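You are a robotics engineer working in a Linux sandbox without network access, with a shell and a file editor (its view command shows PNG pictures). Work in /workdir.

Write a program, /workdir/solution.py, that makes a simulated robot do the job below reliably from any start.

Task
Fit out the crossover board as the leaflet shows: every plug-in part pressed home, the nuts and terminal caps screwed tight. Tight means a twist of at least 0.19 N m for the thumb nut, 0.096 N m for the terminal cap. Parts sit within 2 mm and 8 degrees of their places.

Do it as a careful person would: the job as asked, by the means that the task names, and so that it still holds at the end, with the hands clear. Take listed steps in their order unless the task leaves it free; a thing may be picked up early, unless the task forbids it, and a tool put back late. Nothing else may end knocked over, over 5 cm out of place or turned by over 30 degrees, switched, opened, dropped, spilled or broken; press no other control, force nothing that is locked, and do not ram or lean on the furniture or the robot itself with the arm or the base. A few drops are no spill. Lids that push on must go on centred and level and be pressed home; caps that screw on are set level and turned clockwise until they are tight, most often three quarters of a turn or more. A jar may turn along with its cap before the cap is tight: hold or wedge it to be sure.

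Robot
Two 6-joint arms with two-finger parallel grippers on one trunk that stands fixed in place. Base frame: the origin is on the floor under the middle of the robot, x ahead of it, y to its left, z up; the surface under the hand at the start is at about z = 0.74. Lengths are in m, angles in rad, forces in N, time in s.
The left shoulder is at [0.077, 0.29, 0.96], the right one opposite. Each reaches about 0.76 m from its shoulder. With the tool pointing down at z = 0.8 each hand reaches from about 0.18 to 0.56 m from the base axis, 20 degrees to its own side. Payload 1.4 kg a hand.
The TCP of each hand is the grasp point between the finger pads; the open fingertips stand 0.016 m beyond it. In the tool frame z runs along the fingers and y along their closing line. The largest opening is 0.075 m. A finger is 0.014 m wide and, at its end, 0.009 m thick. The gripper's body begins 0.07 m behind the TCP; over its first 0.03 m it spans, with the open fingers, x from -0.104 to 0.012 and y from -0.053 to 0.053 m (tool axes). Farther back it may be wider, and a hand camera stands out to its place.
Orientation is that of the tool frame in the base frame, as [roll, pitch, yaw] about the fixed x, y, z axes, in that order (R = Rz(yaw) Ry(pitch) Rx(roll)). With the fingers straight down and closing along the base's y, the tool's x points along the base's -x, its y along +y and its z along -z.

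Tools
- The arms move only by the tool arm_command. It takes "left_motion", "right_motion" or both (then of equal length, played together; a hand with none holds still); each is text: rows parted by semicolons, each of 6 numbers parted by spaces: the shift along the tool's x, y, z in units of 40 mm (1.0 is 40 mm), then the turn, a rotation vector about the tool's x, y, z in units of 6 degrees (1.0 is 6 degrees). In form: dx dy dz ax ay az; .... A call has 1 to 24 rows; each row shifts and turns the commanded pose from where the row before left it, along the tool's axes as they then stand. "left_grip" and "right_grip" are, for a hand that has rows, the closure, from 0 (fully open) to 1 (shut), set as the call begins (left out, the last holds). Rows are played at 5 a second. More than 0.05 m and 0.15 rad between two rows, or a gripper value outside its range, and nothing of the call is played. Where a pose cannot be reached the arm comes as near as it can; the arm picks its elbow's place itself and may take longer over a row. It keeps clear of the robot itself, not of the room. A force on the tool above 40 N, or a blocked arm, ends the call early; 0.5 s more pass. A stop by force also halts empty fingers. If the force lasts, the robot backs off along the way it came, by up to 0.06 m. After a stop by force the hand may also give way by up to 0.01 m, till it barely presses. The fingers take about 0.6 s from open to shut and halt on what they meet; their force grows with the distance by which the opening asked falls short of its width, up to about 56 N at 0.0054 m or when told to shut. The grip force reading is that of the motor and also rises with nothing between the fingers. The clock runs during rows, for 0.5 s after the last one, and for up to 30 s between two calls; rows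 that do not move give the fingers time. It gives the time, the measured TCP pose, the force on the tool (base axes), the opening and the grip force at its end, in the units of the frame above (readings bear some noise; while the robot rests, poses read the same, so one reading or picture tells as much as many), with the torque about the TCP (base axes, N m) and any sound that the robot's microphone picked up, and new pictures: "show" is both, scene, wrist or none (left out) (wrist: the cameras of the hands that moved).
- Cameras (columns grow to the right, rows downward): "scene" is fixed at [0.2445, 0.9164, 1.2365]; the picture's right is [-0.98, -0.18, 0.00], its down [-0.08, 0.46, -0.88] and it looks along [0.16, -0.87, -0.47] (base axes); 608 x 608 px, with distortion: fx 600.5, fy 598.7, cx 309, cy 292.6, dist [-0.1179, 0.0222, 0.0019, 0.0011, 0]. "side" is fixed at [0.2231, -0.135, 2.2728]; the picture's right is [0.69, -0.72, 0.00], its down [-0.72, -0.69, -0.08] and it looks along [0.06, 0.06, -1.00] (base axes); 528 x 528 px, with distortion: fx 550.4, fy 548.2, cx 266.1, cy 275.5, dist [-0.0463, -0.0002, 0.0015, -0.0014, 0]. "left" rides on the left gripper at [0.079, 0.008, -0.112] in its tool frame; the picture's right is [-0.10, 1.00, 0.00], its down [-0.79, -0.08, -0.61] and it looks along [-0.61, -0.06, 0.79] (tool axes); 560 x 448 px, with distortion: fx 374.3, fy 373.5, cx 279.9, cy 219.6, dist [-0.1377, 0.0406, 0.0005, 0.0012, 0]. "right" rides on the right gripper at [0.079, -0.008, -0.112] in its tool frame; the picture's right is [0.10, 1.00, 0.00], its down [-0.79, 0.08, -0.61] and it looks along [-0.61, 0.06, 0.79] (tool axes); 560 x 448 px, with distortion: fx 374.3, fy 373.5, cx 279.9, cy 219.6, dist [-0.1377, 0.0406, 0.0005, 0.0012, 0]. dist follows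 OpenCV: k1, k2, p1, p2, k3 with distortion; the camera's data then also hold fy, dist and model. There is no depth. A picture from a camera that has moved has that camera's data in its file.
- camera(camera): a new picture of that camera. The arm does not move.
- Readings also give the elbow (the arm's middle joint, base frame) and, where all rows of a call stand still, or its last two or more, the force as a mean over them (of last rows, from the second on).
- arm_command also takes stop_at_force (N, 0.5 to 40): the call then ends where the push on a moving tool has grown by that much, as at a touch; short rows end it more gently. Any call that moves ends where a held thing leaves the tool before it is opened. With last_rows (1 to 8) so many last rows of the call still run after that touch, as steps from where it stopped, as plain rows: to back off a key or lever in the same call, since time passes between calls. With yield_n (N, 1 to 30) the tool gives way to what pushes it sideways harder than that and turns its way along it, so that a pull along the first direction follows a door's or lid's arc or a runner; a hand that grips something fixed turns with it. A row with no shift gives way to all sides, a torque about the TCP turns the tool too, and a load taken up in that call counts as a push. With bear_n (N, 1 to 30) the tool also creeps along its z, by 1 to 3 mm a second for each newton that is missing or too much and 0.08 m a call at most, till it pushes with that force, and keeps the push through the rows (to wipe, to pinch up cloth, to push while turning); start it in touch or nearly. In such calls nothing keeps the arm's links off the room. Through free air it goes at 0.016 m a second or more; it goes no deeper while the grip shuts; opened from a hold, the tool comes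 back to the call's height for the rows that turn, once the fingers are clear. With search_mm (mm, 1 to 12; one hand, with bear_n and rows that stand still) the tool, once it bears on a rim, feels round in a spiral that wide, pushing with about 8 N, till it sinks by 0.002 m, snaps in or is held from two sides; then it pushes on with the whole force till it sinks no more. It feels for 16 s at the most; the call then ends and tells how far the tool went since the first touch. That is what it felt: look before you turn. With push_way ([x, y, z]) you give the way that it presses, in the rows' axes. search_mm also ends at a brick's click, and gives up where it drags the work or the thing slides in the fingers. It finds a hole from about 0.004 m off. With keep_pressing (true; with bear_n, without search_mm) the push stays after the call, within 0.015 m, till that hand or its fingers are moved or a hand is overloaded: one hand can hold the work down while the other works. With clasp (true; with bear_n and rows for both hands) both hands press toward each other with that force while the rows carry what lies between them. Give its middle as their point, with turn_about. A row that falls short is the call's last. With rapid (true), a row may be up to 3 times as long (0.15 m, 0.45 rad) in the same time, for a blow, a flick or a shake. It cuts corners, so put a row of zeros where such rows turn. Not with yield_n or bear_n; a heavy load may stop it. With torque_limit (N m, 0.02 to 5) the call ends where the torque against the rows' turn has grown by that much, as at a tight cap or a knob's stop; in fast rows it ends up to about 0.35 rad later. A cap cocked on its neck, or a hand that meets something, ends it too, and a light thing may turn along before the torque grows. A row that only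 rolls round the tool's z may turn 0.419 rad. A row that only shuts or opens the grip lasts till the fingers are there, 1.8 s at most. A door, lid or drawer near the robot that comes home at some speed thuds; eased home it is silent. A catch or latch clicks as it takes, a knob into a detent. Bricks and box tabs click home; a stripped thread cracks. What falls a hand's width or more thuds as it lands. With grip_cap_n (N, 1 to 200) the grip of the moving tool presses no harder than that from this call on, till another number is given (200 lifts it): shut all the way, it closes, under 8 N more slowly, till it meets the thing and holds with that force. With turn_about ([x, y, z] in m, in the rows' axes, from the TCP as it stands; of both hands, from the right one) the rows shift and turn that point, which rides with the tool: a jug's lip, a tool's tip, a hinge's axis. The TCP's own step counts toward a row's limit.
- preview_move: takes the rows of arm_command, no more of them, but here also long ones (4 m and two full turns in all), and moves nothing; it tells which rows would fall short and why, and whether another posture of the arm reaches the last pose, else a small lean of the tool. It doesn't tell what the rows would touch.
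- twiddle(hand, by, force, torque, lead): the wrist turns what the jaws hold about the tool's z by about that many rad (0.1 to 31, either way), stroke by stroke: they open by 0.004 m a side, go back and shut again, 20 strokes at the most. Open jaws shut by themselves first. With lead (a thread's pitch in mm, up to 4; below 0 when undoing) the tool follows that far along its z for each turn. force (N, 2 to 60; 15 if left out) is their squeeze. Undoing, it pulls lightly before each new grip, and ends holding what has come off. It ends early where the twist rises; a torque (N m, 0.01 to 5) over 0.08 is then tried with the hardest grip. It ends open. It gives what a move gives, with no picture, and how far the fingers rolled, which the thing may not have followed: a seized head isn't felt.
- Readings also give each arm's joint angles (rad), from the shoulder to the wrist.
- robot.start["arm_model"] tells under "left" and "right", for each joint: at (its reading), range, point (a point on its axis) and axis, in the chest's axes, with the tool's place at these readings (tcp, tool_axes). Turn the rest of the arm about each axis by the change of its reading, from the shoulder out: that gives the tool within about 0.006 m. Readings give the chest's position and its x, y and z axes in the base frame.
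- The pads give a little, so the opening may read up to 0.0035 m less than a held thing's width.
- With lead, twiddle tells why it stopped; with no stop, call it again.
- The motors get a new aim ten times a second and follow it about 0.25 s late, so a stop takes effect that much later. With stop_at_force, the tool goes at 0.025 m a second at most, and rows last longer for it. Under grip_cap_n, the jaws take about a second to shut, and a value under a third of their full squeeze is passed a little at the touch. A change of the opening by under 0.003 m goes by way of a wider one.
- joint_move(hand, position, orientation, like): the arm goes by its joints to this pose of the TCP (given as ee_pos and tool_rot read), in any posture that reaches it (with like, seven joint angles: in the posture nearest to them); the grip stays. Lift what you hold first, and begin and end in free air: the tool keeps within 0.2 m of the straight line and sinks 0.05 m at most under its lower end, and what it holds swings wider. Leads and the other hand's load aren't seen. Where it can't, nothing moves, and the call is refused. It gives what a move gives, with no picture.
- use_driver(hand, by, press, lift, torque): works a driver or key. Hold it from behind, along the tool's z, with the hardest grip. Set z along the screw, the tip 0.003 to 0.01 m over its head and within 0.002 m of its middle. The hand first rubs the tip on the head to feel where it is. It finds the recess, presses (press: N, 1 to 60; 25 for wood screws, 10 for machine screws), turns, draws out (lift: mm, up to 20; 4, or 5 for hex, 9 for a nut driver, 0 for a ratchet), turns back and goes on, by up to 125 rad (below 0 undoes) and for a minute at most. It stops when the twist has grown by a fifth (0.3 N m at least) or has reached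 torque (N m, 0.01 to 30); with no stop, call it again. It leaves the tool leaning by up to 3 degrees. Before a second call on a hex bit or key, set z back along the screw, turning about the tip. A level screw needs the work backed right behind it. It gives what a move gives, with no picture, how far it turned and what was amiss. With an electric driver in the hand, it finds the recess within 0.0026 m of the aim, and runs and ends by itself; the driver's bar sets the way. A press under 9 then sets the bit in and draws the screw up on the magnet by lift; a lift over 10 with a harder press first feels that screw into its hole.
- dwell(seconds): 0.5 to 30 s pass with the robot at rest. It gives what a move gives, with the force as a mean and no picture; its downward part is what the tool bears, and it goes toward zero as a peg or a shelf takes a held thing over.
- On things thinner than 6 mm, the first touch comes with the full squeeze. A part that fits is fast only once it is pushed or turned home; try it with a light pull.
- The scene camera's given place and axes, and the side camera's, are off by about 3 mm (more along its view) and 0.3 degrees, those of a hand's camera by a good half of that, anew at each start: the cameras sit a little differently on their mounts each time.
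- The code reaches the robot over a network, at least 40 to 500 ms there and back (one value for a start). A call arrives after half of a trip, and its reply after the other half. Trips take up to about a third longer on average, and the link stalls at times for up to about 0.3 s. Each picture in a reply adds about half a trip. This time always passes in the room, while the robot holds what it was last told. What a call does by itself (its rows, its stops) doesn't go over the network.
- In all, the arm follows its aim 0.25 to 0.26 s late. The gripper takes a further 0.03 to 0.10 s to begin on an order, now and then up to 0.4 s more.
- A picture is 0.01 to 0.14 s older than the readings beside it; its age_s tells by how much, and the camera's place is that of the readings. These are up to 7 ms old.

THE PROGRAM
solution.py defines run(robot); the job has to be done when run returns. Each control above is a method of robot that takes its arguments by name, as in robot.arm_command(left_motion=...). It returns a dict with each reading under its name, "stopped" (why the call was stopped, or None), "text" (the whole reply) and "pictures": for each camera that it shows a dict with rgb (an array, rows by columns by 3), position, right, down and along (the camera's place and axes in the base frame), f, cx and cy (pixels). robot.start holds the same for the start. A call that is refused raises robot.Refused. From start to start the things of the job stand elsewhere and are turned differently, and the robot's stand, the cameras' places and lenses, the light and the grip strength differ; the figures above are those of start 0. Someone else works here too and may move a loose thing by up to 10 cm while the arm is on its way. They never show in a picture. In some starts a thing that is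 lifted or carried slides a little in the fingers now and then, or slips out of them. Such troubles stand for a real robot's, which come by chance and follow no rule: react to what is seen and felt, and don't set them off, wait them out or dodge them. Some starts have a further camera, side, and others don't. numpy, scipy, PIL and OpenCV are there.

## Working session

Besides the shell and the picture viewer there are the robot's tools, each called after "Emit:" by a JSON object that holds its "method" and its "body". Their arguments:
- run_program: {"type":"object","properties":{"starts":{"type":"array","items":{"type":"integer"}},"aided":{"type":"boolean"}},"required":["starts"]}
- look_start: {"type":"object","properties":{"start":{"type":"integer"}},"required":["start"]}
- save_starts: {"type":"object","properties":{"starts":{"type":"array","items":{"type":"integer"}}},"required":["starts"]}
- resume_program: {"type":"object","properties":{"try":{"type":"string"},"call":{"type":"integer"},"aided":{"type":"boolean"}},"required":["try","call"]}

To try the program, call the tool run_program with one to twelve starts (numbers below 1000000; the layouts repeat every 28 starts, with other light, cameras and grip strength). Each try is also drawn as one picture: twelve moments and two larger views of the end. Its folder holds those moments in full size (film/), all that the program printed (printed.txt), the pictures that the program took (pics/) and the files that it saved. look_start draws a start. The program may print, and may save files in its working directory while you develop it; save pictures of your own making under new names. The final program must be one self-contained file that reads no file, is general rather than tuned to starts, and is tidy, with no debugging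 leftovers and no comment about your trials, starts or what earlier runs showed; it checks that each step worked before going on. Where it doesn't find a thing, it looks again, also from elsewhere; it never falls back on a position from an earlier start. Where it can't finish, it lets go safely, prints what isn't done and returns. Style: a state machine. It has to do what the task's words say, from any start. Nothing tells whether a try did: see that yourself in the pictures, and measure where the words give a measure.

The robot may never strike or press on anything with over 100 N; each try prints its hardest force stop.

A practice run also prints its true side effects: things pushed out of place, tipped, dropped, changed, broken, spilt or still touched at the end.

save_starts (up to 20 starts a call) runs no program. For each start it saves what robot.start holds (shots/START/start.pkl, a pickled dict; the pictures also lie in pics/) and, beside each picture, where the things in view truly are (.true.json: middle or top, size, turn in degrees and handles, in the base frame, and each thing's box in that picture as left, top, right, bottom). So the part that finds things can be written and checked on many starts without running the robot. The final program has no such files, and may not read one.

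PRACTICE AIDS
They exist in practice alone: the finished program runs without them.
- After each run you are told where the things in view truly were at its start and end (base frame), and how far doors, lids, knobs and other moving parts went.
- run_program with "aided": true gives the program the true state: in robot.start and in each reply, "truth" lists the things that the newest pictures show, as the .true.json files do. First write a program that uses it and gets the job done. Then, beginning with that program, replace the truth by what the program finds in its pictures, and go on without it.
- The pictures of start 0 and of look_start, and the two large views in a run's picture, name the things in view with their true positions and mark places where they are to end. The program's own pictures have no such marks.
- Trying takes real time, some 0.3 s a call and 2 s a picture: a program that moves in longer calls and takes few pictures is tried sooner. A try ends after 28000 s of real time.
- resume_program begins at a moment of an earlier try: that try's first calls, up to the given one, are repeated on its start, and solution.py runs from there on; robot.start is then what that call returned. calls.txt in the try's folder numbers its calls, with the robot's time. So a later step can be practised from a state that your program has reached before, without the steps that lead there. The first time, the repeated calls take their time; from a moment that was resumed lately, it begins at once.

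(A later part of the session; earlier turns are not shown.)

```bash
cd /workdir; cat src/j_grasp.py
```

```text
from i_move import *
import heapq
from functools import partial


# ------------------------------------------------------------------- grasps
# A grasp is the tool's pose in the part's frame.

APPROACH = 42.0
MARGINS = (7.0, 4.5, 3.0)
PASSING_COST, RELAY_COST = 4.0, 5.5
PICK_TILTS = np.array([-48, -40, -30, -20, -11, -5, 0, 5, 11, 20, 30, 40, 48])


class Grasps:
    """A set of grasps of one kind of part, each with the width held and a cost."""

    def __init__(self, kind, poses, cost=None):
        self.kind, self.poses = kind, poses
        x, y, z = np.abs(poses[:, :3, 1]).T
        across = kind.size[0] * np.hypot(x, y) if kind.round else kind.size[0] * x + kind.size[1] * y
        self.width = across + z * (kind.size[2] + PIN_LENGTH * bool(kind.pitch))
        self.cost = np.zeros(len(poses)) if cost is None else cost

    def __len__(self):
        return len(self.poses)

    def __getitem__(self, which):
        return Grasps(self.kind, self.poses[which], self.cost[which])

    def plus(self, cost):
        """The grasps that stay possible when a further cost is added, the cheapest first."""
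        total = self.cost + cost
        return Grasps(self.kind, self.poses, total)[np.argsort(total)[:np.isfinite(total).sum()]]

    def firmness(self):
        """The area (mm2) of the part's flank that lies well inside the pads."""
        half = self.kind.half
        low, high = self.kind.flank
        up, across = np.linspace(low + 0.5, high - 0.5, 12), np.linspace(-0.9, 0.9, 1 if self.kind.round else 8)
        breadth = np.full(len(self), 5.0) if self.kind.round else half[:2].sum() - self.width / 2
        sideways = np.cross(self.poses[:, :3, 1], EZ) * (breadth * (not self.kind.round))[:, None]
        points = (up[:, None, None] * EZ + across[:, None] * sideways[:, None, None]).reshape(len(self), -1, 3)
        x, _, z = np.moveaxis(apply(inv(self.poses), points), -1, 0)
        depth = np.min([7 - np.abs(x), FINGER_TIP - z, z + 8], 0)
        return np.clip(depth / 3, 0, 1).mean(1) * 2 * (high - low) * breadth

    def tip_heights(self):
        """How far the fingers stay above the part's bottom."""
        return apply(self.poses, FINGER_POINTS)[..., 2].min(1) + self.kind.half[2]

    def varied(self, count):
        """The cheapest few for each direction of the tool and each height of the fingertips on a plug-in part."""
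        heights = np.round((self.poses[:, 2, 3] + FINGER_TIP * self.poses[:, 2, 2]) / 3) * bool(self.kind.pitch)
        return self.first_of(np.c_[np.round(self.poses[:, :3, 1:3].reshape(-1, 6), 2), heights], count)

    def first_of(self, keys, count=1):
        """The cheapest few for each row of keys, the cheapest first."""
        group = np.unique(keys + 0.0, axis=0, return_inverse=True)[1].ravel()
        order = np.lexsort((self.cost, group))
        return self[order[np.arange(len(order)) - np.searchsorted(group[order], group[order]) < count]].plus(0)


def grasp_family(kind, closings, approach, tilts, offsets, depth_step):
    """Grasps that close along the given axes and come from near the given direction, all in the part's frame."""
    reach = norm(kind.half)
    places = shift([[x, 0, z] for x in offsets for z in np.arange(-reach - 12, reach - 8, depth_step)])
    turns = np.array([frame(np.cross(closing, approach), approach - closing * (closing @ approach), np.zeros(3))
                      for closing in closings])
    grasps = Grasps(kind, ((turns[:, None] @ turn(1, np.array(tilts) * DEG))[:, :, None] @ places).reshape(-1, 4, 4))
    firmness = grasps.firmness()
    return grasps.plus(np.where(firmness > 24, (150 if kind is CAN else 60) / (firmness + 1), np.inf))


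def closing_axes(kind, count):
    angles = np.arange(count if kind.round else 4) * 2 * np.pi / (count if kind.round else 4)
    return np.stack([np.cos(angles), np.sin(angles), 0 * angles], -1)


def from_above(grasps):
    """Those grasps that leave the foot of an upright part free, and bear on its middle."""
    heights, middle = grasps.tip_heights(), apply(grasps.poses, np.array([[0, 0, 8.0]]))[:, 0, :2]
    return grasps.plus(np.where(heights > 2.4, ramp(heights, 4.5, 2) + 0.01 * norm(middle) ** 2, np.inf))


@lru_cache(None)
def head_grasps(kind):
    """Grasps with which a part may be fitted; for a part without pins, all close along its y."""
    closings, offsets = (closing_axes(kind, 36), (-4, 0, 4)) if kind.pitch else ([EY], (0,))
    return from_above(grasp_family(kind, closings, -EZ, (-35, -25, -12, 0, 12, 25, 35), offsets, 1.0)).varied(1)


@lru_cache(None)
def passing_grasps(kind):
    """Grasps from the sides and from below, for a hand that holds a part only until the other takes it back."""
    families = [grasp_family(kind, closing_axes(kind, 8), -EZ, tilts, offsets, 1.5)
                for tilts, offsets in (((90, 270), np.array([1.5, 4.5]) - kind.half[2]), ((180,), (0,)))]
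    poses, cost = (np.concatenate([getattr(family, name) for family in families]) for name in ('poses', 'cost'))
    return Grasps(kind, poses, cost).plus(0.02 * np.sum(poses[:, :3, 2] * poses[:, :3, 3], -1) + 0.5).varied(1)


def square_grasps(part):
    """Grasps from above that close squarely on the flanks of a loose part."""
    kind, down = part.kind, -part.pose[2, :3]
    if kind.round and abs(down[2]) < 0.8:
        closings = np.outer([1, -1], unit(np.cross(down, EZ)))
    else:
        closings = [axis for axis in closing_axes(kind, 24) if abs(axis @ down) < 0.75]
    grasps = grasp_family(kind, closings, down, PICK_TILTS, range(-12, 13, 3) if len(closings) < 5 else (0,), 1.0)
    return from_above(grasps) if part.upright and not kind.pitch else grasps


def makeshift_grasps(part, lean=0.0):
    """Grasps from above that close in any direction, lean off the level; good enough to move a part to a better place."""
    kind = part.kind
    turns = downward(part.pose[:3, 3], np.arange(0, 360, 10)[:, None] * DEG, PICK_TILTS * DEG).reshape(-1, 4, 4)
    turns = inv(part.pose) @ turns @ turn(0, lean)
    turns = turns @ shift(np.outer(turns[:, 2, 1], [0, -PIN_LENGTH / 2 * bool(kind.pitch), 0]))
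    poses = (turns[:, None] @ shift([[x, 0, z] for x in (-6, -3, 0, 3, 6) for z in np.arange(-22, -5, 1.5)])).reshape(-1, 4, 4)
    line = np.linspace(-0.8, 0.8, 4)
    x, y, z = np.moveaxis(apply(inv(poses), np.stack(np.meshgrid(line, line, line), -1).reshape(-1, 3) * kind.half), -1, 0)
    between = np.clip(np.minimum(8.5 - np.abs(x), FINGER_TIP - z) / 3, 0, 1)
    held = 2 * np.prod(kind.size) ** (2 / 3) * np.minimum(*[(between * (side * (y - y.mean(1, keepdims=True)) > 0)).mean(1) for side in (1, -1)])
    along = np.abs(poses[:, :3, 1])
    square = np.maximum(np.hypot(along[:, 0], along[:, 1]), along[:, 2]) if kind.round else along.max(1)
    grasps = Grasps(kind, poses)
    held *= (grasps.firmness() > 40) | (along[:, 2] > 0.7) | (not kind.round)
    return grasps.plus(np.where(held > 50, 200 / (held + 1) + 7 * (1 - square) + 0.7 * along[:, 2], np.inf))


def open_balls(openings):
    """The hand as balls, for each of the openings."""
    return hand_balls(0) + np.multiply.outer(np.minimum(openings, OPEN), hand_balls(1) - hand_balls(0))


def hands_apart(kind, grasp, others):
    """How far two hands keep from each other when the part goes from the grasp to each of the others."""
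    width = Grasps(kind, grasp[None]).width[0]
    relative = inv(grasp) @ others.poses
    room = np.full(len(others), -1.0)
    for taken in np.unique(others.width.round()):
        which = np.flatnonzero(others.width.round() == taken)
        gap = np.full(len(which), np.inf)
        for giver, taker, back in ((width, taken + 2 * MARGINS[1], 0), (width + 2 * MARGINS[2], taken, 0),
                                   (width, taken + 2 * MARGINS[1], 15), (width + 2 * MARGINS[2], taken, -15)):
            live = gap > 1
            poses = shift([0, 0, -min(back, 0)]) @ relative[which[live]] @ shift([0, 0, -max(back, 0)])
            gap[live] = np.minimum(gap[live], hands_gap(poses, giver, taker))
        room[which] = gap
    return room


def takers(kind, grasp, choices):
    """Those of the choices with which the other hand can take a part over from the grasp."""
    choices = choices[choices.poses[:, :3, 2] @ grasp[:3, 2] < 0.45]
    room = hands_apart(kind, grasp, choices)
    choices = choices.plus(np.where(room > 1.5, 4 / np.maximum(room, 1) + 2 * ramp(room, 3, 1.5), np.inf))
    return choices.first_of(np.round(choices.poses[:, :3, 1:3].reshape(-1, 6), 2))


class Planner(Mover):
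    """Chooses how to take a part, and how to pass it between the hands until one can fit it."""

    def posture_cost(self, arm, tools, lift):
        """What speaks against each tool pose; infinite if it is out of reach, also when lifted or drawn back."""
        joints = self.calibration.joints(arm.side, np.stack([tools, shift([0, 0, lift]) @ tools, tools @ shift([0, 0, -APPROACH])]))
        leeway, elbow = arm.leeway(joints).min(0), np.minimum(joints, arm.posture(joints))[..., 2].min(0)
        fine = (leeway > 0.04) & (tools[:, 2, 2] < -0.6)
        fine[fine] = arm.can_take(joints[0, fine], 0.04)
        cost = 0.08 / np.maximum(leeway, 0.01) + 10 * ramp(elbow, 0.9, 0.4) ** 2
        return np.where(fine, cost + 5 * (1 + tools[:, 2, 2]), np.inf)

    def room_cost(self, arm, tools, openings, skip=None, backs=(0, 8, 20, APPROACH)):
        """What speaks against the room that the hand has on its way in; only the fingertips may go down to the table."""
        obstacles, room = self.obstacles(skip), np.full(len(tools), 8.0)
        balls = open_balls(openings)
        padded = balls + np.clip(0.08 * (6 - balls[..., 2:3]), 0, 6) * [0, 0, 0, 1]
        for back in backs:
            live = np.flatnonzero(room > 1)
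            poses = tools[live] @ shift([0, 0, -back])
            there = place_balls(poses, padded[live])
            room[live] = np.min([room[live], gaps(there, obstacles[2:], 8.0), 5 * gaps(there, obstacles[:1], 2.0),
                                 self.beam_room(arm, poses, balls[live])], 0)
        live = np.flatnonzero(room > 1)
        room[live] *= gaps(arm.links(self.calibration.joints(arm.side, tools[live]))[:, 1:], obstacles) > 8
        return np.where(room > 1, 1.5 / np.maximum(room, 1), np.inf)

    def beam_room(self, arm, tools, balls):
        """How far the hand keeps from the robot's own beam, both truly and by the readings that its controller goes by."""
        true, room = inv(self.calibration.arms['base']) @ tools, np.full(len(tools), np.inf)
        near = true[:, 0, 3] < 320
        read = ARM_BASE[arm.side] @ forward(self.calibration.joints(arm.side, tools[near]))
        room[near] = np.minimum(*[gaps(place_balls(poses, balls[near]), [BEAM], 8.0) for poses in (true[near], read)])
        return room

    def stand_cost(self, arm, tools, openings, lift, skip=None):
        cost = self.posture_cost(arm, tools, lift)
        live = np.isfinite(cost)
        cost[live] += self.room_cost(arm, tools[live], np.broadcast_to(openings, cost.shape)[live], skip)
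        return cost

    def can_press(self, arm, tools, openings):
        """Whether the motors can aim as far beyond each tool pose as it takes to press a part home."""
        joints = self.calibration.joints(arm.side, shift([0, 0, PIN_LENGTH / 2]) @ tools)
        aims = joints + arm.strain(joints, FINGER_TIP * EZ, [0, 0, -20])
        return (joint_room(aims) > 0) & (self.beam_room(arm, arm.tool(aims), open_balls(openings)) > 0)

    def margins(self, arm, part, grasps):
        """How much wider than the part the fingers may be on each side (zero if not at all), and the cost of that."""
        margin, cost = np.zeros(len(grasps)), np.full(len(grasps), np.inf)
        for each in MARGINS:
            todo = np.flatnonzero(margin == 0)
            cost[todo] = self.room_cost(arm, part.pose @ grasps.poses[todo], grasps.width[todo] + 2 * each, part) + 3 / each
            margin[todo[np.isfinite(cost[todo])]] = each
        return margin, cost

    def pick_grasps(self, arm, part, grasps):
        """Those of the grasps with which the arm can take a loose part up."""
        tips = apply(part.pose @ grasps.poses, np.array([[-7, 0, FINGER_TIP], [7, 0, FINGER_TIP]]))
        grasps = grasps[tips[..., 2].min(1) > TABLE + 0.5]
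        grasps = grasps.plus(self.posture_cost(arm, part.pose @ grasps.poses, 30))
        grasps = grasps[np.isfinite(self.room_cost(arm, part.pose @ grasps.poses, grasps.width + 2 * MARGINS[2], part, (0,)))]
        grasps = grasps.varied(3)[:600]
        return grasps.plus(self.margins(arm, part, grasps)[1] + self.random.uniform(0, 1.5 * part.failures, len(grasps)))

    def fitting(self, arm, place, grasps):
        """For each grasp: the cost of fitting a part with it, the part's pose for that, and how far it can be screwed."""
        kind = place.kind
        turns = np.arange(0, 360, 180 if kind.pitch else 7.5) * DEG
        poses = place.pose @ turn(2, turns)
        tools = (poses @ grasps.poses[:, None]).reshape(-1, 4, 4)
        openings = np.repeat(grasps.width, len(turns)) + 2 * MARGINS[0 if kind.torque else 2]
        cost = self.stand_cost(arm, tools, openings, place.lift + 15)
        if kind.pitch:
            live = np.flatnonzero(np.isfinite(cost))
            cost[live[~self.can_press(arm, tools[live], openings[live])]] = np.inf
        cost = cost.reshape(len(grasps), len(turns))
        spans = np.zeros(cost.shape)
        if kind.torque:
            worst = np.maximum.accumulate([np.roll(cost, steps, 1) for steps in range(28)])
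            strokes = worst[6:] + 10 / turns[6:28, None, None]
            cost, spans = strokes.min(0), turns[6 + strokes.argmin(0)]
        best = np.arange(len(grasps)), cost.argmin(1)
        return cost[best], poses[best[1]], spans[best]

    def fitting_grasps(self, arm, place):
        grasps = head_grasps(place.kind)
        grasps = grasps.plus(self.fitting(arm, place, grasps)[0])[:700]
        if place.kind.pitch:
            return grasps
        poses = turn(2, np.arange(0, 360, 30) * DEG) @ grasps.poses[:, None]
        return Grasps(place.kind, poses.reshape(-1, 4, 4), np.repeat(grasps.cost, 12))

    def direct_grasps(self, arm, place, grasps):
        """Those of the grasps with which the arm can go on to fit the part itself."""
        grasps = grasps[grasps.poses[:, 2, 2] < -0.6]
        if not place.kind.pitch:
            grasps = grasps.first_of(np.round(grasps.poses[:, 2], 1))
        grasps = grasps[:80]
        return grasps.plus(self.fitting(arm, place, grasps)[0])

    def meetings(self, giver, grasp, taken, back=APPROACH):
        """Joint angles at which the giver offers a part in mid-air, and at which the other hand waits, back mm short of
        its pose taken; that may be a stack of poses to choose from."""
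        taker = self.other(giver)
        middle = self.calibration.arms['base'][1, 3]
        spots = self.random.uniform([-70, middle - 130, 75], [70, middle + 130, 230], (6000, 3))
        parts = twist(np.c_[spots, Rotation.random(6000, self.random).as_rotvec()])
        tools = np.stack([parts @ grasp, parts @ taken])
        tools = tools[:, np.all(tools[..., 2, 2] < 0.35, 0)]
        cost, stands = 0.002 * tools[0, :, 2, 3], []
        for arm, poses in zip((giver, taker), tools):
            joints = self.calibration.joints(arm.side, np.stack([poses, poses @ shift([0, 0, -back])]))
            room = arm.leeway(joints).min(0)
            cost += np.where(room > 0.08, 0.08 / np.maximum(room, 0.08) + 0.15 * norm(joints[0] - arm.joints), np.inf)
            stands.append(joints)
        order = np.argsort(cost)[:min(np.isfinite(cost).sum(), 48)]
        for best in np.split(order, [6, 18]):
            (give, leave), (take, wait) = stands[0][:, best], stands[1][:, best]
            fine = giver.can_take(give) & taker.can_take(take) & (ball_gaps(giver.links(give), taker.links(take)) > 20)
            for arm, joints in ((giver, give), (giver, leave), (taker, take), (taker, wait)):
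                fine &= self.room(arm, joints) > 20
            fine &= hand_gaps(giver.links(give), taker.tool(take), 40) > 15
            fine &= hand_gaps(taker.links(take), giver.tool(give), 40) > 15
            yield from zip(give[fine], wait[fine])

    def plan_way(self, place, starts, most=3):
        """The cheapest chain of (arm, grasp) from one of the arms' start grasps to a grasp that fits the part, with
        most handovers at most, and its cost."""
        kind, queue = place.kind, []
        finals = {arm: self.fitting_grasps(arm, place) for arm in self.arms} if most else {}
        least = {arm: grasps.cost.min(initial=np.inf) for arm, grasps in finals.items()}

        def add(cost, way, arm, grasps, done):
            ahead = 0 if done else 2.5 + min(PASSING_COST + least[self.other(arm)], 2 * PASSING_COST + 2.5 + least[arm])
            for grasp, more in zip(grasps.poses, grasps.cost):
                if np.isfinite(ahead):
                    heapq.heappush(queue, (cost + more + ahead, self.random.random(), cost + more, way + [(arm, grasp)], done))

        for arm, grasps in starts.items():
            add(0, [], arm, self.direct_grasps(arm, place, grasps)[:1], True)
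            if most:
                add(0, [], arm, grasps.varied(1)[:60], False)
        for _ in range(150):
            if not queue:
                break
            *_, cost, way, done = heapq.heappop(queue)
            arm, grasp = way[-1]
            if done and all(next(self.meetings(a, g, h), None) for (a, g), (_, h) in zip(way, way[1:])):
                return way, cost
            if not done:
                taker = self.other(arm)
                add(cost + PASSING_COST, way, taker, takers(kind, grasp, finals[taker])[:3], True)
                if len(way) < most:
                    add(cost + PASSING_COST, way, taker, takers(kind, grasp, passing_grasps(kind))[:4], False)
        return None, np.inf

    def best_way(self, part, place):
        """The chain of (arm, grasp) that takes a loose part to its place, and its cost; none if it had better be moved first."""
        starts = {arm: self.pick_grasps(arm, part, square_grasps(part)) for arm in self.arms}
        if part.kind.pitch or not part.upright:
            return self.plan_way(place, starts)
        way, cost = self.plan_way(place, starts, 0)
        pick, fit = (min(grasps.cost.min(initial=np.inf) for grasps in sets)
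                     for sets in (starts.values(), (self.fitting_grasps(arm, place) for arm in self.arms)))
        return (way, cost) if cost < pick + fit + RELAY_COST * (1 + part.moves) else (None, np.inf)

    def best_shift(self, part):
        """An arm and a grasp with which a loose part can at least be moved, or None."""
        families = [square_grasps] + [partial(makeshift_grasps, lean=lean * DEG) for lean in (0, 12, -12, 20, -20)]
        options = []
        for family in families:
            for arm in self.arms:
                grasps = self.pick_grasps(arm, part, family(part))
                options += [(cost, arm, grasp) for cost, grasp in zip(grasps.cost[:1], grasps.poses)]
            if options and min(cost for cost, *_ in options) < 4.8:
                break
        return min(options, key=lambda option: option[0])[1:] if options else None

    def free_places(self, arm, part, goal):
        """Poses in which the arm can let its part go on the open table, those with room and near the goal first."""
        kind, grasp = part.kind, inv(part.in_hand)
        spots = np.stack(np.meshgrid(np.arange(TABLE_FRONT + 20, 230, 12), np.arange(-500, 540, 12), TABLE + 8), -1).reshape(-1, 3)
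        radius = kind.half[0] if kind.round and not kind.pitch else norm(kind.half[1:]) + 4
        room = gaps(np.c_[spots, np.full(len(spots), radius)][:, None], self.obstacles()[2:], 35)
        room = np.minimum(room, 3 * (spots[:, 0] - TABLE_FRONT - radius) + 10)
        stretch = np.maximum(norm((spots - arm.foot[:3, 3])[:, :2]) - 480, 0)
        cost = np.where(room > 5, 30 / np.maximum(room, 5) + 0.015 * norm((spots - goal)[:, :2]) + 0.03 * stretch, np.inf)
        sides = [(np.eye(4), 6 * bool(kind.pitch)), (turn(0, np.pi), 5)]
        sides += [(turn(1, np.pi / 2) @ turn(2, roll), 4 * (not kind.pitch) + 3 * (abs(np.sin(roll)) > 0.5 and not kind.round))
                  for roll in np.arange(0, 360, 15 if kind.round else 90) * DEG]
        fingers, options = place_balls(grasp, hand_balls(arm.opening + 2 * MARGINS[2]))[:2 * len(FINGER_POINTS), :3], []
        for side, extra in sides:
            bottom, tips = (apply(side, points)[:, 2].min() for points in (part_balls(kind)[:, :3], fingers))
            drop = max(bottom - tips + 1.5, 0)
            if (side @ grasp)[2, 2] < -0.6 and drop < 15:
                options += [(shift([0, 0, drop - bottom - 8]) @ turn(2, yaw) @ side, extra + drop / 2) for yaw in np.arange(0, 360, 15) * DEG]
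        for _ in range(80 * bool(options)):
            spot = spots[np.argmin(cost)]
            if not np.isfinite(cost.min()):
                return
            cost[norm(spots - spot) < 20] = np.inf
            poses = shift(spot) @ np.array([pose for pose, _ in options])
            against = self.stand_cost(arm, shift([0, 0, 2]) @ poses @ grasp, arm.opening + 2 * MARGINS[2], 30)
            against += [extra for _, extra in options]
            if against.min() < np.inf:
                cost[norm(spots - spot) < 35] = np.inf
                yield poses[np.argmin(against)]
```

```bash
cd /workdir; cat src/l_work.py
```

```text
from k_see import *


# ------------------------------------------------------------------ handling

FULL_GRIP, GENTLE_GRIP = 200, 20


class Handler(Looker):
    """Picks parts up, looks at them in the hand, passes them on and lays them aside."""

    @property
    def holder(self):
        return next((arm for arm in self.arms if arm.load), None)

    def check_hold(self, arm, view, shifts=(2, 0.4, 2), turns=(0.7, 4, 0.7)):
        """Measure with a hand's own camera how the part sits in its fingers, and tell whether it has moved in them.

        That camera tells little along its line of sight, so a large change has to fit much better than a small one."""
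        part = arm.load
        kind, pose, axes = part.kind, arm.pose @ part.in_hand, inv(part.in_hand)
        x, _, z = (part.in_hand - arm.mount)[:3, 3]
        slight = spread_along(axes @ turn(1, np.arctan2(x, z)), (1, 0.3, 0.4), (0.3, 0.5, 0.3))
        near, support, _ = fit_part(kind, [view], pose, slight, radii=(4, 3, 2))
        far, better = refit(kind, view, pose, spread_along(axes, shifts, turns))
        first, second = (view.project(apply(fit, part_balls(kind)[:, :3])) for fit in (near, far))
        gain = (better - support) * (norm(first - second).max() > 1.5 * view.scale(pose[:3, 3]))
        moved = gain > 0.2 and support < 0.48
        part.in_hand, part.steady = inv(arm.pose) @ (far if moved else near), support > 0.42 and gain < 0.17
        return moved

    def close_in(self, arm, part, grasp):
        """Bring the open fingers round a part; they are lined up with it before their tips get there."""
        arm.clear_opening = arm.opening
        depth = FINGER_TIP + 3 - apply(inv(grasp), part_balls(part.kind)[:, :3])[:, 2].min()
        backs = [min(depth, APPROACH - 8)] + [7] * bool(depth > 18) + [0]
        for back in backs:
            tool = part.pose @ grasp @ shift([0, 0, -back])
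            for allowed in (3.5, 4.5):
                self.slide(arm, tool, 0.35 if back == backs[0] else 0.15, hold=1)
                if norm(self.settle(arm, tool)) < allowed:
                    break
            else:
                raise Trouble('the fingers have met something')

    def take(self, arm, part, widths, force=FULL_GRIP):
        """Shut the fingers on a part that is between the widths wide. It comes to lie in the middle between them, and
        square to the pads where the opening tells of its flanks."""
        kind = part.kind
        self.grip(arm, 0, hold=1 if force == FULL_GRIP else 4, grip_cap_n=force)
        if not widths[0] - 4.5 < arm.opening < widths[1] + 1.5:
            raise Trouble(f'the fingers have missed the {kind.name}')
        part.in_hand = hold = inv(arm.pose) @ part.pose
        flanks = [unit(hold[1, :3] * [1, 1, 0])] if kind.round else [EX, EY, -EX, -EY]
        ways = [hold[:3, :3] @ flank for flank in flanks if -4.5 < arm.opening - norm(flank * kind.size) < 1.5]
        way = max([way for way in ways if way[1] > 0.55], key=lambda way: way[1], default=EY)
        hold[:3, :3] = Rotation.from_rotvec(np.cross(way, EY) / np.sinc(np.arccos(min(way[1], 1)) / np.pi)).as_matrix() @ hold[:3, :3]
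        hold[1, 3] = (arm.opening + 1.5 - np.abs(hold[1, :3]) @ kind.size) / 2 * np.round(hold[1, 2])
        for each in self.arms:
            each.load = part if each is arm else None

    def let_go(self, arm):
        part, arm.load = arm.load, None
        part.pose, part.in_hand = arm.pose @ part.in_hand, None
        arm.clear_opening = arm.opening + 2 * MARGINS[2] + 2

    def rise(self, arm):
        """How far a hand has to rise for its part to be clear of the things next to it."""
        balls = place_balls(arm.pose @ arm.load.in_hand, part_balls(arm.load.kind))
        middle = np.append(balls[:, :2].mean(0), balls[:, 2].min())
        tops = [(solid.centre + solid.extent)[2] for solid in self.things() if solid.distance(middle) < 12]
        return max([30] + [top + 10 - middle[2] for top in tops])

    def withdraw(self, arm, **options):
        """Take a hand out of a tight spot: with a load it rises, without one it opens and backs off."""
        if not arm.load and arm.opening < arm.clear_opening - 1.5:
            self.play({arm: arm.joints[None]}, {arm: arm.clear_opening}, hold=1, grip_cap_n=FULL_GRIP)
        goal = shift([0, 0, self.rise(arm)]) @ arm.pose if arm.load else arm.pose @ shift([0, 0, -APPROACH + 5])
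        path = np.clip(arm.solve(between(arm.pose, goal, 8)), JOINT_LOW, JOINT_HIGH)
        arm.clear_opening = None
        return self.follow({arm: path}, 0.3, hold=1, **options)

    def get_clear(self):
        """After a mishap, give up a part that has left the fingers, and take the hands out of tight spots."""
        self.call('dwell', seconds=0.6)
        for arm in self.arms:
            if arm.has_lost_load:
                self.parts.remove(arm.load)
                arm.load, self.last_seen = None, arm.pose[:3, 3]
        for arm in self.arms:
            if arm.clear_opening is not None:
                self.withdraw(arm)

    def pick_up(self, arm, part, grasp):
        kind, grasps = part.kind, Grasps(part.kind, grasp[None])
        width, margin = grasps.width[0], self.margins(arm, part, grasps)[0][0]
        square = np.abs(grasp[2, 1]) < 0.02 and (kind.round or np.abs(grasp[:2, 1]).max() > 0.999)
        reply = self.go_alone(arm, arm.solve(part.pose @ grasp @ shift([0, 0, -APPROACH])), min(width + 2 * margin, OPEN))
        view, solids = self.look(arm, reply), BOARD + RAILS + self.things(part)
        pose, support = refit(kind, view, part.pose, spread_along(inv(part.pose), [2, 2, 0.7], [0.5, 0.5, 2]), solids)
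        if support < 0.3 or norm((pose - part.pose)[:3, 3]) > 6 or (kind.colour in HUES and likeness(kind, pose, [view], solids) < 0.1):
            raise Trouble(f'the {kind.name} is not where it was')
        part.pose = pose
        self.close_in(arm, part, grasp)
        self.take(arm, part, (width, width) if square else (min(kind.size), width), FULL_GRIP if square else GENTLE_GRIP)
        view = self.look(arm, self.withdraw(arm, show='wrist'))
        self.check_hold(arm, view, *() if square else ((2, 2, 1), (2, 4, 8)))

    def meet(self, giver, stands, opening):
        """Take both arms to the first of the stands that they can get to; returns the reply."""
        taker = self.other(giver)
        for offer, wait in islice(stands, 6):
            with suppress(NoWay):
                return self.travel({giver: offer, taker: wait}, {taker: opening}, show='wrist')
        raise Trouble('the hands cannot meet')

    def watches(self, arm, sides, farthest):
        """Stands at which the other hand's camera looks at the held part from one of its sides."""
        viewer, draw = self.other(arm), lambda low, high: self.random.uniform(low, high, 400)
        tools = (self.random.choice(sides, 400) @ shift(draw(160, farthest)[:, None] * EZ) @ turn(0, np.pi)
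                 @ turn(2, draw(-np.pi, np.pi)) @ turn(0, -draw(4, 16) * DEG) @ inv(viewer.mount))
        tools = tools[hands_gap(arm.load.in_hand @ tools, arm.opening, OPEN) > 23]
        if len(tools):
            for offer, watch in self.meetings(arm, inv(arm.load.in_hand), self.random.choice(tools, 6000), 0):
                if self.room_between({arm: offer, viewer: watch}, {arm: arm.opening, viewer: OPEN}) > 22:
                    yield offer, watch

    def present(self, arm, used):
        """Hold a part up to the other hand's camera so that its pins show, from a side not yet used; returns that view.

        The can is shown from nearly straight below, other parts from about their own level."""
        part, viewer = arm.load, self.other(arm)
        kind, grasp = part.kind, inv(part.in_hand)
        hand, body = Hand(grasp, arm.opening), Solid(np.eye(4), kind.half, kind.round)
        pins = np.vstack([pin_strokes(kind).reshape(-1, 3) * end for end in ((1,) if kind.round else (1, -1))])
        best, leeway = (165 * DEG, 15 * DEG) if kind is CAN else (90 * DEG, 53 * DEG)
        slants = self.random.uniform(-1, 1, 100)
        sides = turn(2, self.random.uniform(-np.pi, np.pi, 100)) @ turn(1, best + leeway * slants)
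        merits = [np.mean(~hand.hides(160 * way, pins) & ~body.hides(160 * way, pins)) - 0.8 * abs(slant) * leeway
                  - np.mean(hand.hides(160 * way, part_balls(kind)[:, :3])) - 0.5 * sum(norm(way - side) < 0.6 * leeway for side in used)
                  for way, slant in zip(sides[:, :3, 2], slants)]
        stands = (stand for count in range(4, 64, 3) for stand in self.watches(arm, sides[np.argsort(merits)[-count:]], 196 + count))
        return self.look(viewer, self.meet(arm, stands, OPEN))

    def showings(self, arm, count):
        """Views of a held part from several sides, each with the part's pose in it and its support; they also correct the hold."""
        part, used = arm.load, []
        for _ in range(count):
            view, own, steady = self.present(arm, used), self.look(arm), part.steady
            steady &= not self.check_hold(arm, own)
            held, axes = arm.pose @ part.in_hand, inv(part.in_hand)
            pose, support = refit(part.kind, view, held, spread_along(axes, [2.5] * 3, [1, 3 if steady else 8, 1]))
            slips = spread_along(axes, (1, 0, 1), (0, 1 / DEG, 0))
            slip = slips @ untwist(inv(held) @ pose)
            if support > 0.55 and (not steady or abs(slip[4]) > 4 * DEG):
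                part.in_hand = part.in_hand @ twist(slip @ slips)
                self.check_hold(arm, own, turns=(0.7, 0.7, 0.7))
            part.steady |= steady or support > 0.58 - 0.08 * part.moves
            used.append(unit(apply(inv(pose), view.eye)))
            yield view, pose, support

    def find_roll(self, arm):
        """Turn the can's pose in the hand so that it has its pins where two views of its bottom agree that they are."""
        part, angles, found = arm.load, np.arange(0, 180, 0.5) * DEG, []
        for view, pose, _ in self.showings(arm, 5):
            evidence = roll_evidence(view, pose, turn(2, angles))
            if evidence is None:
                part.in_hand, found = part.in_hand @ turn(0, np.pi), []
            elif evidence.max() > 0.15:
                roll = angles[np.argmax(evidence)]
                near = [wrap(other - roll, np.pi) for other in found if abs(wrap(other - roll, np.pi)) < 4 * DEG]
                found.append(roll)
                if near:
                    part.in_hand = part.in_hand @ turn(2, roll + np.mean(near + [0]))
                    return
        raise Trouble('the pins of the can capacitor are not to be seen')

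    def find_top(self, arm):
        """Turn a part's pose in the hand so that it has its top where it is seen."""
        part, kind, turns, evidence = arm.load, arm.load.kind, turnings(arm.load.kind), 0
        for view, pose, support in self.showings(arm, 3):
            evidence = evidence + support * top_evidence(kind, [view], pose @ turns)
            if kind.torque:
                evidence += 0.4 * top_evidence(kind, [self.look(arm)], arm.pose @ part.in_hand @ turns)
            if lead_of_best(evidence, turns) > 1.5 + bool(kind.torque) and (part.steady or np.argmax(evidence)):
                break
        part.steady &= evidence.max() > -1 - part.moves
        evidence[0] += 1.5 * part.oriented
        part.in_hand = part.in_hand @ turns[np.argmax(evidence)]
        if np.argmax(evidence) and kind.torque:
            next(self.showings(arm, 1))

    def examine(self, arm):
        """Find out with both hands' cameras how the part sits in the fingers, and which way up."""
        part = arm.load
        if part.kind is CAN:
            self.find_roll(arm)
        elif part.kind.pitch or not part.oriented:
            self.find_top(arm)
        else:
            for _ in self.showings(arm, 3):
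                if part.steady:
                    break
        part.oriented = True

    def hand_over(self, giver, taken):
        """Pass a part on to the other hand's grasp taken, unless it has shifted so that the hands would touch."""
        taker, part = self.other(giver), giver.load
        width, before = Grasps(part.kind, taken[None]).width[0], part.in_hand
        stands = (stand for _ in range(10) for stand in self.meetings(giver, inv(before), taken))
        reply = self.meet(giver, stands, width + 2 * MARGINS[1])
        views = [self.look(arm, reply) for arm in (giver, taker)]
        self.check_hold(giver, views[0])
        if hands_apart(part.kind, inv(part.in_hand), Grasps(part.kind, taken[None]))[0] < 0.5:
            return
        part.pose, support = refit(part.kind, views[1], giver.pose @ part.in_hand, spread_along(np.eye(4), [1.5] * 3, [1] * 3))
        if support < 0.25:
            raise Trouble(f'the {part.kind.name} is not where it should be')
        self.close_in(taker, part, taken)
        self.take(taker, part, (width, width))
        giver.clear_opening, taker.clear_opening = giver.opening + 2 * MARGINS[2] + 2, None
        self.grip(giver, giver.clear_opening, grip_cap_n=FULL_GRIP)
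        reply = self.follow({arm: self.line(arm, arm.pose @ shift([0, 0, -25])) for arm in self.arms}, 0.3, show='wrist')
        giver.clear_opening = None
        self.check_hold(taker, self.look(taker, reply))
        part.oriented &= part.kind is not CAN

    def lay_aside(self, arm):
        """Put the part on the open table, where it can best be taken from to its place."""
        part, options = arm.load, []
        place = min((place for place in PLACES if place.kind is part.kind), key=lambda place: bool(self.filled(place)))
        goal = (arm.pose[:3, 3] + place.pose[:3, 3]) / 2 if part.kind.pitch else place.pose[:3, 3]
        for pose in islice(self.free_places(arm, part, goal), 14):
            options.append((self.best_way(Part(part.kind, pose), place)[1] + 0.15 * len(options), pose))
            if np.isfinite([cost for cost, _ in options]).sum() > 5:
                break
        if not options:
            raise Trouble(f'there is no room for the {part.kind.name}')
        pose = min(options, key=lambda option: option[0])[1]
        reply = self.go_alone(arm, arm.solve(shift([0, 0, 28]) @ pose @ inv(part.in_hand)))
        self.check_hold(arm, self.look(arm, reply))
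        arm.clear_opening = arm.opening
        self.slide(arm, shift([0, 0, 0.5]) @ pose @ inv(part.in_hand), 0.2, hold=1)
        self.press(arm, part.in_hand[:3, 3], [0, 0, -2], rows=2)
        self.let_go(arm)
        part.moves += 1
        self.withdraw(arm)
```

```bash
cd /workdir; cat src/m_fit.py src/n_main.py
```

```text
from l_work import *


# ------------------------------------------------------------------- fitting

LIGHT_GRIP = 10


def chance_to_enter(kind, guesses, spots, blur):
    """The chance that a part goes in at each of the spots, if the right one is each of the guesses (x, y and turn)."""
    off = np.abs(guesses - spots[..., None, :])
    miss = np.hypot(off[..., 0] + off[..., 2] * kind.pitch / 2, off[..., 1])
    return 0.45 - 0.45 * np.tanh((miss - (1.1 if kind.pitch else 1.5 if kind.torque else 2.2)) / blur)


class Fitter(Handler):
    """Plugs parts in, sets them on their studs and screws them down."""

    @staticmethod
    def offset(arm, pose):
        """Where the part in the hand is from a pose: x, y and turn, and its height."""
        off = untwist(inv(pose) @ arm.pose @ arm.load.in_hand)
        return off[[0, 1, 5]], off[2]

    def touch_down(self, arm, pose, spot, top, bottom):
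        """Lower the part at a spot near the pose, from the height top until it rests or reaches the height bottom."""
        part = arm.load
        heights = np.concatenate([[top] * 2, np.arange(top, bottom, -2.0), [bottom]])
        path = arm.solve(pose @ shift([[*spot[:2], z] for z in heights]) @ turn(2, spot[2]) @ inv(part.in_hand))
        aims = arm.aims(np.vstack([pace({arm: np.array([arm.joints, path[0]])}, 0.4)[arm], path]))
        strain = arm.strain(path[-1], part.in_hand[:3, 3], [0, 0, -1.5])
        self.play({arm: np.vstack([aims, aims[-1] + np.outer([0.5, 1], strain)])}, hold=2)

    @property
    def has_snapped(self):
        return self.sounds.count('snap') > self.sounds.count('pop')

    def press_home(self, arm, pose):
        """Press a plug-in part that rests on its socket, and tell whether it has snapped in."""
        point, rest = arm.load.in_hand[:3, 3], self.offset(arm, pose)[1]
        for force in (17, 26):
            self.press(arm, point, [0, 0, -force])
            if self.has_snapped or self.offset(arm, pose)[1] > rest - 0.2 * force - 2:
                break
        self.press(arm, point, [0, 0, -1])
        return self.has_snapped

    def slip_over(self, arm, place, pose):
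        """Let a coil slide down its stud, with a wiggle where it sticks; tell whether it has taken the stud."""
        (spot, height), wiggles = self.offset(arm, pose), [3 * EX, -3 * EX, 3 * EY, -3 * EY]
        while height > 2.5:
            self.touch_down(arm, pose, spot, height, max(height - 10, -1))
            before, (spot, height) = height, self.offset(arm, pose)
            if height > before - 2:
                if height > place.lift - 8 or not wiggles:
                    break
                spot += wiggles.pop()
        return height < 14

    def find_way_in(self, arm, place, pose):
        """Set the part down at the likeliest spots, one after the other, until it goes into its socket or onto its stud."""
        kind, lift, self.sounds = place.kind, place.lift, []
        turn_doubt = (2.5 if kind.round else 1.2) * DEG * bool(kind.pitch)
        guesses = np.clip(self.random.standard_t(4, (1500, 3)), -4, 4) * [1.1, 1.1, turn_doubt]
        weights, bias, spot, highest = np.ones(len(guesses)), np.zeros(3), np.zeros(3), lift - 2.5
        for _ in range(10):
            self.touch_down(arm, pose, spot + bias, lift + 7, lift - (2 if kind.pitch else 6))
            landed, height = self.offset(arm, pose)
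            chances, highest = chance_to_enter(kind, guesses, landed, 0.5), max(highest, height)
            worth = chances @ weights > 0.2 * np.max(chance_to_enter(kind, guesses, guesses[:200], 1.0) @ weights)
            if not kind.pitch:
                if height < lift - 3 and (kind.torque or self.slip_over(arm, place, pose)):
                    return
            elif arm.adrift or (height < highest - 3 and not self.has_snapped):
                break
            elif worth and self.press_home(arm, pose):
                return
            if worth or not kind.pitch:
                weights *= 1 - chances
            bias = np.clip(bias + 0.5 * (spot - landed), [-4, -4, -4 * DEG], [4, 4, 4 * DEG])
            spot = guesses[np.argmax(chance_to_enter(kind, guesses, guesses[:200], 1.0) @ weights)]
        arm.load.oriented = kind in COILS
        raise Trouble(f'the {kind.name} does not go in')

    def put_in(self, arm, place):
        """Take the part in the hand to its place; a nut or cap is given its first turn."""
        part, kind, before = arm.load, place.kind, arm.load.in_hand
        (cost,), (pose,), (span,) = self.fitting(arm, place, Grasps(kind, inv(before)[None]))
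        if not np.isfinite(cost):
            raise Trouble(f'the {kind.name} cannot be fitted from this grasp')
        reply = self.go_alone(arm, arm.solve(shift([0, 0, place.lift + 15]) @ pose @ inv(before)))
        moved = self.check_hold(arm, self.look(arm, reply))
        if (moved and part.failures < 3) or not (part.steady or part.failures):
            raise Trouble(f'the {kind.name} has moved in the fingers')
        arm.clear_opening = arm.opening
        self.find_way_in(arm, place, pose)
        height = self.offset(arm, pose)[1] * bool(kind.torque)
        if kind.torque:
            self.swing(arm, shift([0, 0, height]) @ pose, inv(part.in_hand), 0, -span, push=2, speed=1, torque_limit=0.1)
        self.press(arm, part.in_hand[:3, 3], [0, 0, 0])
        self.let_go(arm)
        part.pose, part.place, part.rough = shift([0, 0, height]) @ pose, place, False
        return self.look(arm, self.withdraw(arm, show='wrist'))

    def swing(self, arm, pose, grasp, start, end, push=0.0, wait=0, speed=1.8, **options):
        """Turn the hand round a part at the pose, after wait rows for the fingers; returns the reply."""
        rows = pace({arm: arm.solve(pose @ turn(2, np.linspace(start, end, 20)) @ grasp)}, speed)[arm]
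        aims = arm.aims(rows) + arm.strain(rows, inv(grasp)[:3, 3], [0, 0, -push])
        return self.play({arm: np.vstack([arm.aim] * wait + [aims])}, hold=1, rapid=speed > 1,
                         expected=['torque grew', 'left the tool'], **options)

    @staticmethod
    def swung(arm, pose, grasp):
        """How far the hand has turned clockwise from the pose."""
        now = inv(pose) @ arm.pose @ inv(grasp)
        return (0.5 - np.arctan2(now[1, 0], now[0, 0])) % (2 * np.pi) - 0.5

    def screw_down(self, part):
        """Turn a nut or cap that sits on its stud, stroke by stroke, until it is tight."""
        place, kind = part.place, part.kind
        grasps, options = head_grasps(kind), []
        for arm in self.arms:
            costs, poses, spans = self.fitting(arm, place, grasps)
            best = np.argmin(costs + grasps.cost)
            options.append((costs[best] + grasps.cost[best], arm, grasps.poses[best], poses[best], spans[best]))
        cost, arm, grasp, seat, span = min(options, key=lambda option: option[0])
        if not np.isfinite(cost):
            raise Trouble(f'the {kind.name} is out of reach')
        height, wide = part.pose[2, 3] - seat[2, 3], kind.size[0] + 2 * MARGINS[0]
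        part.pose = pose = shift([0, 0, height]) @ seat
        self.look(arm, self.go_alone(arm, arm.solve(pose @ grasp @ shift([0, 0, -APPROACH])), wide))
        self.close_in(arm, part, grasp)
        arm.trim = np.eye(4)
        torque = 1.6 * kind.torque + 0.1
        for stroke in range(int((height + 3) / kind.lead * 2 * np.pi / span) + 3):
            reply = self.swing(arm, pose, grasp, 0, -span, push=1.5 * (stroke == 0), wait=4,
                               grips={arm: 0}, grip_cap_n=LIGHT_GRIP, torque_limit=0.1)
            if arm.opening < kind.size[0] - 5:
                raise Trouble(f'the {kind.name} is not on its stud')
            if reply['stopped'] or height < -1:
                if self.wrench(arm, pose, grasp, span, torque):
                    part.pose = place.pose
                    return self.look(arm, self.withdraw(arm, show='wrist'))
                torque = max(0.9 * torque, 1.4 * kind.torque)
            angle = self.swung(arm, pose, grasp)
            height -= kind.lead * angle / (2 * np.pi)
            part.pose = pose = shift([0, 0, max(height, 0)]) @ seat
            self.swing(arm, pose, grasp, -angle, 0, wait=2, grips={arm: wide})
        raise Trouble(f'the {kind.name} does not get tight')

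    def wrench(self, arm, pose, grasp, span, torque):
        """Twist slowly with the full grip for as long as the stroke lasts; tell whether the part stands up to the torque."""
        self.grip(arm, 0, grip_cap_n=FULL_GRIP, hold=2)
        angle, stopped = self.swung(arm, pose, grasp), False
        for _ in range(8):
            if angle > span - 10 * DEG:
                break
            stops = self.swing(arm, pose, grasp, -angle, -min(angle + 40 * DEG, span), speed=0.25, torque_limit=torque)['stopped']
            before, angle = angle, self.swung(arm, pose, grasp)
            if stopped and stops and angle - before < 6 * DEG:
                return True
            stopped = bool(stops)
        return False
from m_fit import *
from collections import Counter
from enum import Enum, auto


# --------------------------------------------------------- the state machine

class State(Enum):
    FIND_BOARD = auto()
    SURVEY = auto()
    CHOOSE = auto()
    LOCATE = auto()
    SEARCH = auto()
    PICK = auto()
    EXAMINE = auto()
    DECIDE = auto()
    SET_DOWN = auto()
    FIT = auto()
    TIGHTEN = auto()
    RECOVER = auto()
    REVIEW = auto()
    FINISH = auto()
    END = auto()


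MOST_FAILURES = 12


class Job:
    """Fits out the board place by place. Each state is a method of the same name that returns the next state."""

    def __init__(self, robot):
        self.rig = Fitter(robot)
        self.done, self.failures = set(), Counter()
        self.views, self.surveyed = [], False
        self.place = self.part = None
        self.passes = self.reviews = 0

    def run(self):
        state = State.FIND_BOARD
        while state is not State.END:
            state = self.step(state)

    def step(self, state):
        try:
            return getattr(self, state.name.lower())()
        except Trouble as trouble:
            print(f'{state.name}: {trouble}')
            self.failures[self.place] += 1
            if self.part:
                self.part.failures += 1
            return State.RECOVER if self.failures[self.place] < MOST_FAILURES + 4 else State.FINISH

    def find_board(self):
        self.views = self.rig.find_board()
        return State.SURVEY

    def survey(self):
        rig = self.rig
        rig.survey(BENCH, self.views)
        rig.find_leaflet(self.views, 0)
        rig.take_stock(BENCH, self.views)
        self.views, self.surveyed = [], True
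        return State.CHOOSE

    def choose(self):
        """Go on with the first open place in the leaflet's order; a nut needs its coil."""
        self.part = None
        for self.place in PLACES:
            below = [place for place in PLACES if (place.x, place.y) == (self.place.x, self.place.y) and place.z < self.place.z]
            if self.place not in self.done and self.failures[self.place] < MOST_FAILURES and self.done.issuperset(below):
                return State.TIGHTEN if self.rig.filled(self.place) else State.LOCATE
        self.place = None
        return State.REVIEW

    def locate(self):
        rig, kind = self.rig, self.place.kind
        parts = [part for part in rig.loose() if part.kind is kind or (kind in LOOKALIKES and part.kind in LOOKALIKES and not part.sure)]
        if not parts:
            return State.SEARCH
        self.part = part = min(parts, key=lambda part: (part.kind is not kind, part.failures, -part.score))
        if not rig.inspect(part):
            rig.parts.remove(part)
            rig.mistaken.append((part.kind, part.pose[:3, 3]))
            rig.last_seen = part.pose[:3, 3]
            return State.SEARCH
        if part.kind is not kind:
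            part.sure = True
            return State.LOCATE
        off = (part.pose - self.place.pose)[:3, 3]
        if norm(off[:2]) > 2 or part.pose[2, 2] < 0.99 or off[2] > (self.place.lift - 2 if kind.torque else 2):
            return State.PICK
        part.place, part.rough = self.place, False
        if not kind.torque:
            self.done.add(self.place)
        return State.CHOOSE

    def search(self):
        """Look around where a part was last seen, or else over the whole bench."""
        rig, area = self.rig, BENCH
        if rig.last_seen is None:
            rig.mistaken.clear()
        else:
            area = np.clip(rig.last_seen[:2] + [[-140], [140]], *BENCH)
        self.failures[self.place] += 1 if rig.last_seen is not None else 2
        rig.last_seen = None
        rig.take_stock(area, rig.survey(area, []))
        return State.CHOOSE

    def pick(self):
        """Take the part up; if it cannot be reached, move the nearest one away."""
        rig, self.passes = self.rig, 0
        way, _ = rig.best_way(self.part, self.place)
        start = way[0] if way else rig.best_shift(self.part)
        if start is None:
            middle = self.part.pose[:3, 3]
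            others = [part for part in rig.loose() if part is not self.part and norm(part.pose[:3, 3] - middle) < 90]
            self.part = min(others, key=lambda part: norm(part.pose[:3, 3] - middle) + 30 * part.failures, default=None)
            start = self.part and rig.inspect(self.part) and rig.best_shift(self.part)
        if not start:
            raise Trouble(f'the {self.place.kind.name} cannot be reached')
        rig.pick_up(start[0], self.part, start[1])
        if not way:
            return State.SET_DOWN
        return State.DECIDE if self.part.steady and self.part.oriented else State.EXAMINE

    def examine(self):
        self.rig.examine(self.rig.holder)
        return State.DECIDE if self.part.steady else State.SET_DOWN

    def decide(self):
        """Fit the part from the present grasp if that will do; else pass it to the other hand, or lay it aside."""
        rig, arm, part = self.rig, self.rig.holder, self.part
        most = max(4 - self.passes, 0) if part.kind.pitch or part.in_hand[2, 2] > -0.6 else 0
        way = rig.plan_way(self.place, {arm: Grasps(part.kind, inv(part.in_hand)[None])}, min(most, 3))[0]
        if way is None:
            return State.SET_DOWN
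        if len(way) == 1:
            return State.FIT if part.oriented else State.EXAMINE
        self.passes += 1
        rig.hand_over(arm, way[1][1])
        return State.DECIDE if part.steady else State.EXAMINE

    def set_down(self):
        self.failures[self.place] += 1
        self.rig.lay_aside(self.rig.holder)
        return State.CHOOSE

    def fit(self):
        self.check(self.rig.put_in(self.rig.holder, self.place))
        if not self.place.kind.torque:
            self.done.add(self.place)
        return State.CHOOSE

    def tighten(self):
        self.part = part = self.rig.filled(self.place)
        if self.failures[self.place]:
            self.check(*self.rig.look_closely(part.pose[:3, 3], 2))
        self.check(self.rig.screw_down(part))
        self.done.add(self.place)
        return State.CHOOSE

    def check(self, *views):
        if not self.rig.confirm(self.part, views):
            self.reopen(self.part)
            raise Trouble(f'the {self.part.kind.name} does not sit as it should')

    def recover(self):
        """Get the hands clear, and find out what they still hold."""
        rig = self.rig
        rig.get_clear()
        if not self.surveyed:
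            return State.SURVEY if self.views else State.FIND_BOARD
        if not rig.holder:
            return State.CHOOSE if rig.last_seen is None else State.SEARCH
        return State.SET_DOWN if self.part.kind is not self.place.kind or self.part.failures % 4 == 0 else State.EXAMINE

    def review(self):
        """Look the board over, and give each place that is still open another chance."""
        rig, self.reviews = self.rig, self.reviews + 1
        if self.reviews > 2:
            return State.FINISH
        for y in (100, 0, -100):
            views = rig.look_closely(np.array([0, y, 15]), 2)
            for part in [part for part in rig.parts if part.place in self.done and abs(np.clip(part.place.y, -100, 100) - y) <= 50]:
                if not rig.confirm(part, views):
                    print(f'REVIEW: the {part.kind.name} is not in its place')
                    self.reopen(part)
        self.failures.clear()
        return State.FINISH if self.done.issuperset(PLACES) else State.CHOOSE

    def reopen(self, part):
        self.done.discard(part.place)
        part.place, part.rough = None, True

    def finish(self):
        """Lay down what is still held, park the arms and tell what is not done."""
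        rig = self.rig
        for _ in range(3):
            try:
                rig.get_clear()
                if rig.holder:
                    rig.lay_aside(rig.holder)
                rig.travel({arm: PARKED[arm.side] for arm in rig.arms})
                break
            except Trouble as trouble:
                print(f'FINISH: {trouble}')
        for place in PLACES:
            if place not in self.done:
                print(f'Not done: the {place.kind.name} at x = {place.x} mm, y = {place.y} mm on the board')
        return State.END


def run(robot):
    Job(robot).run()
```

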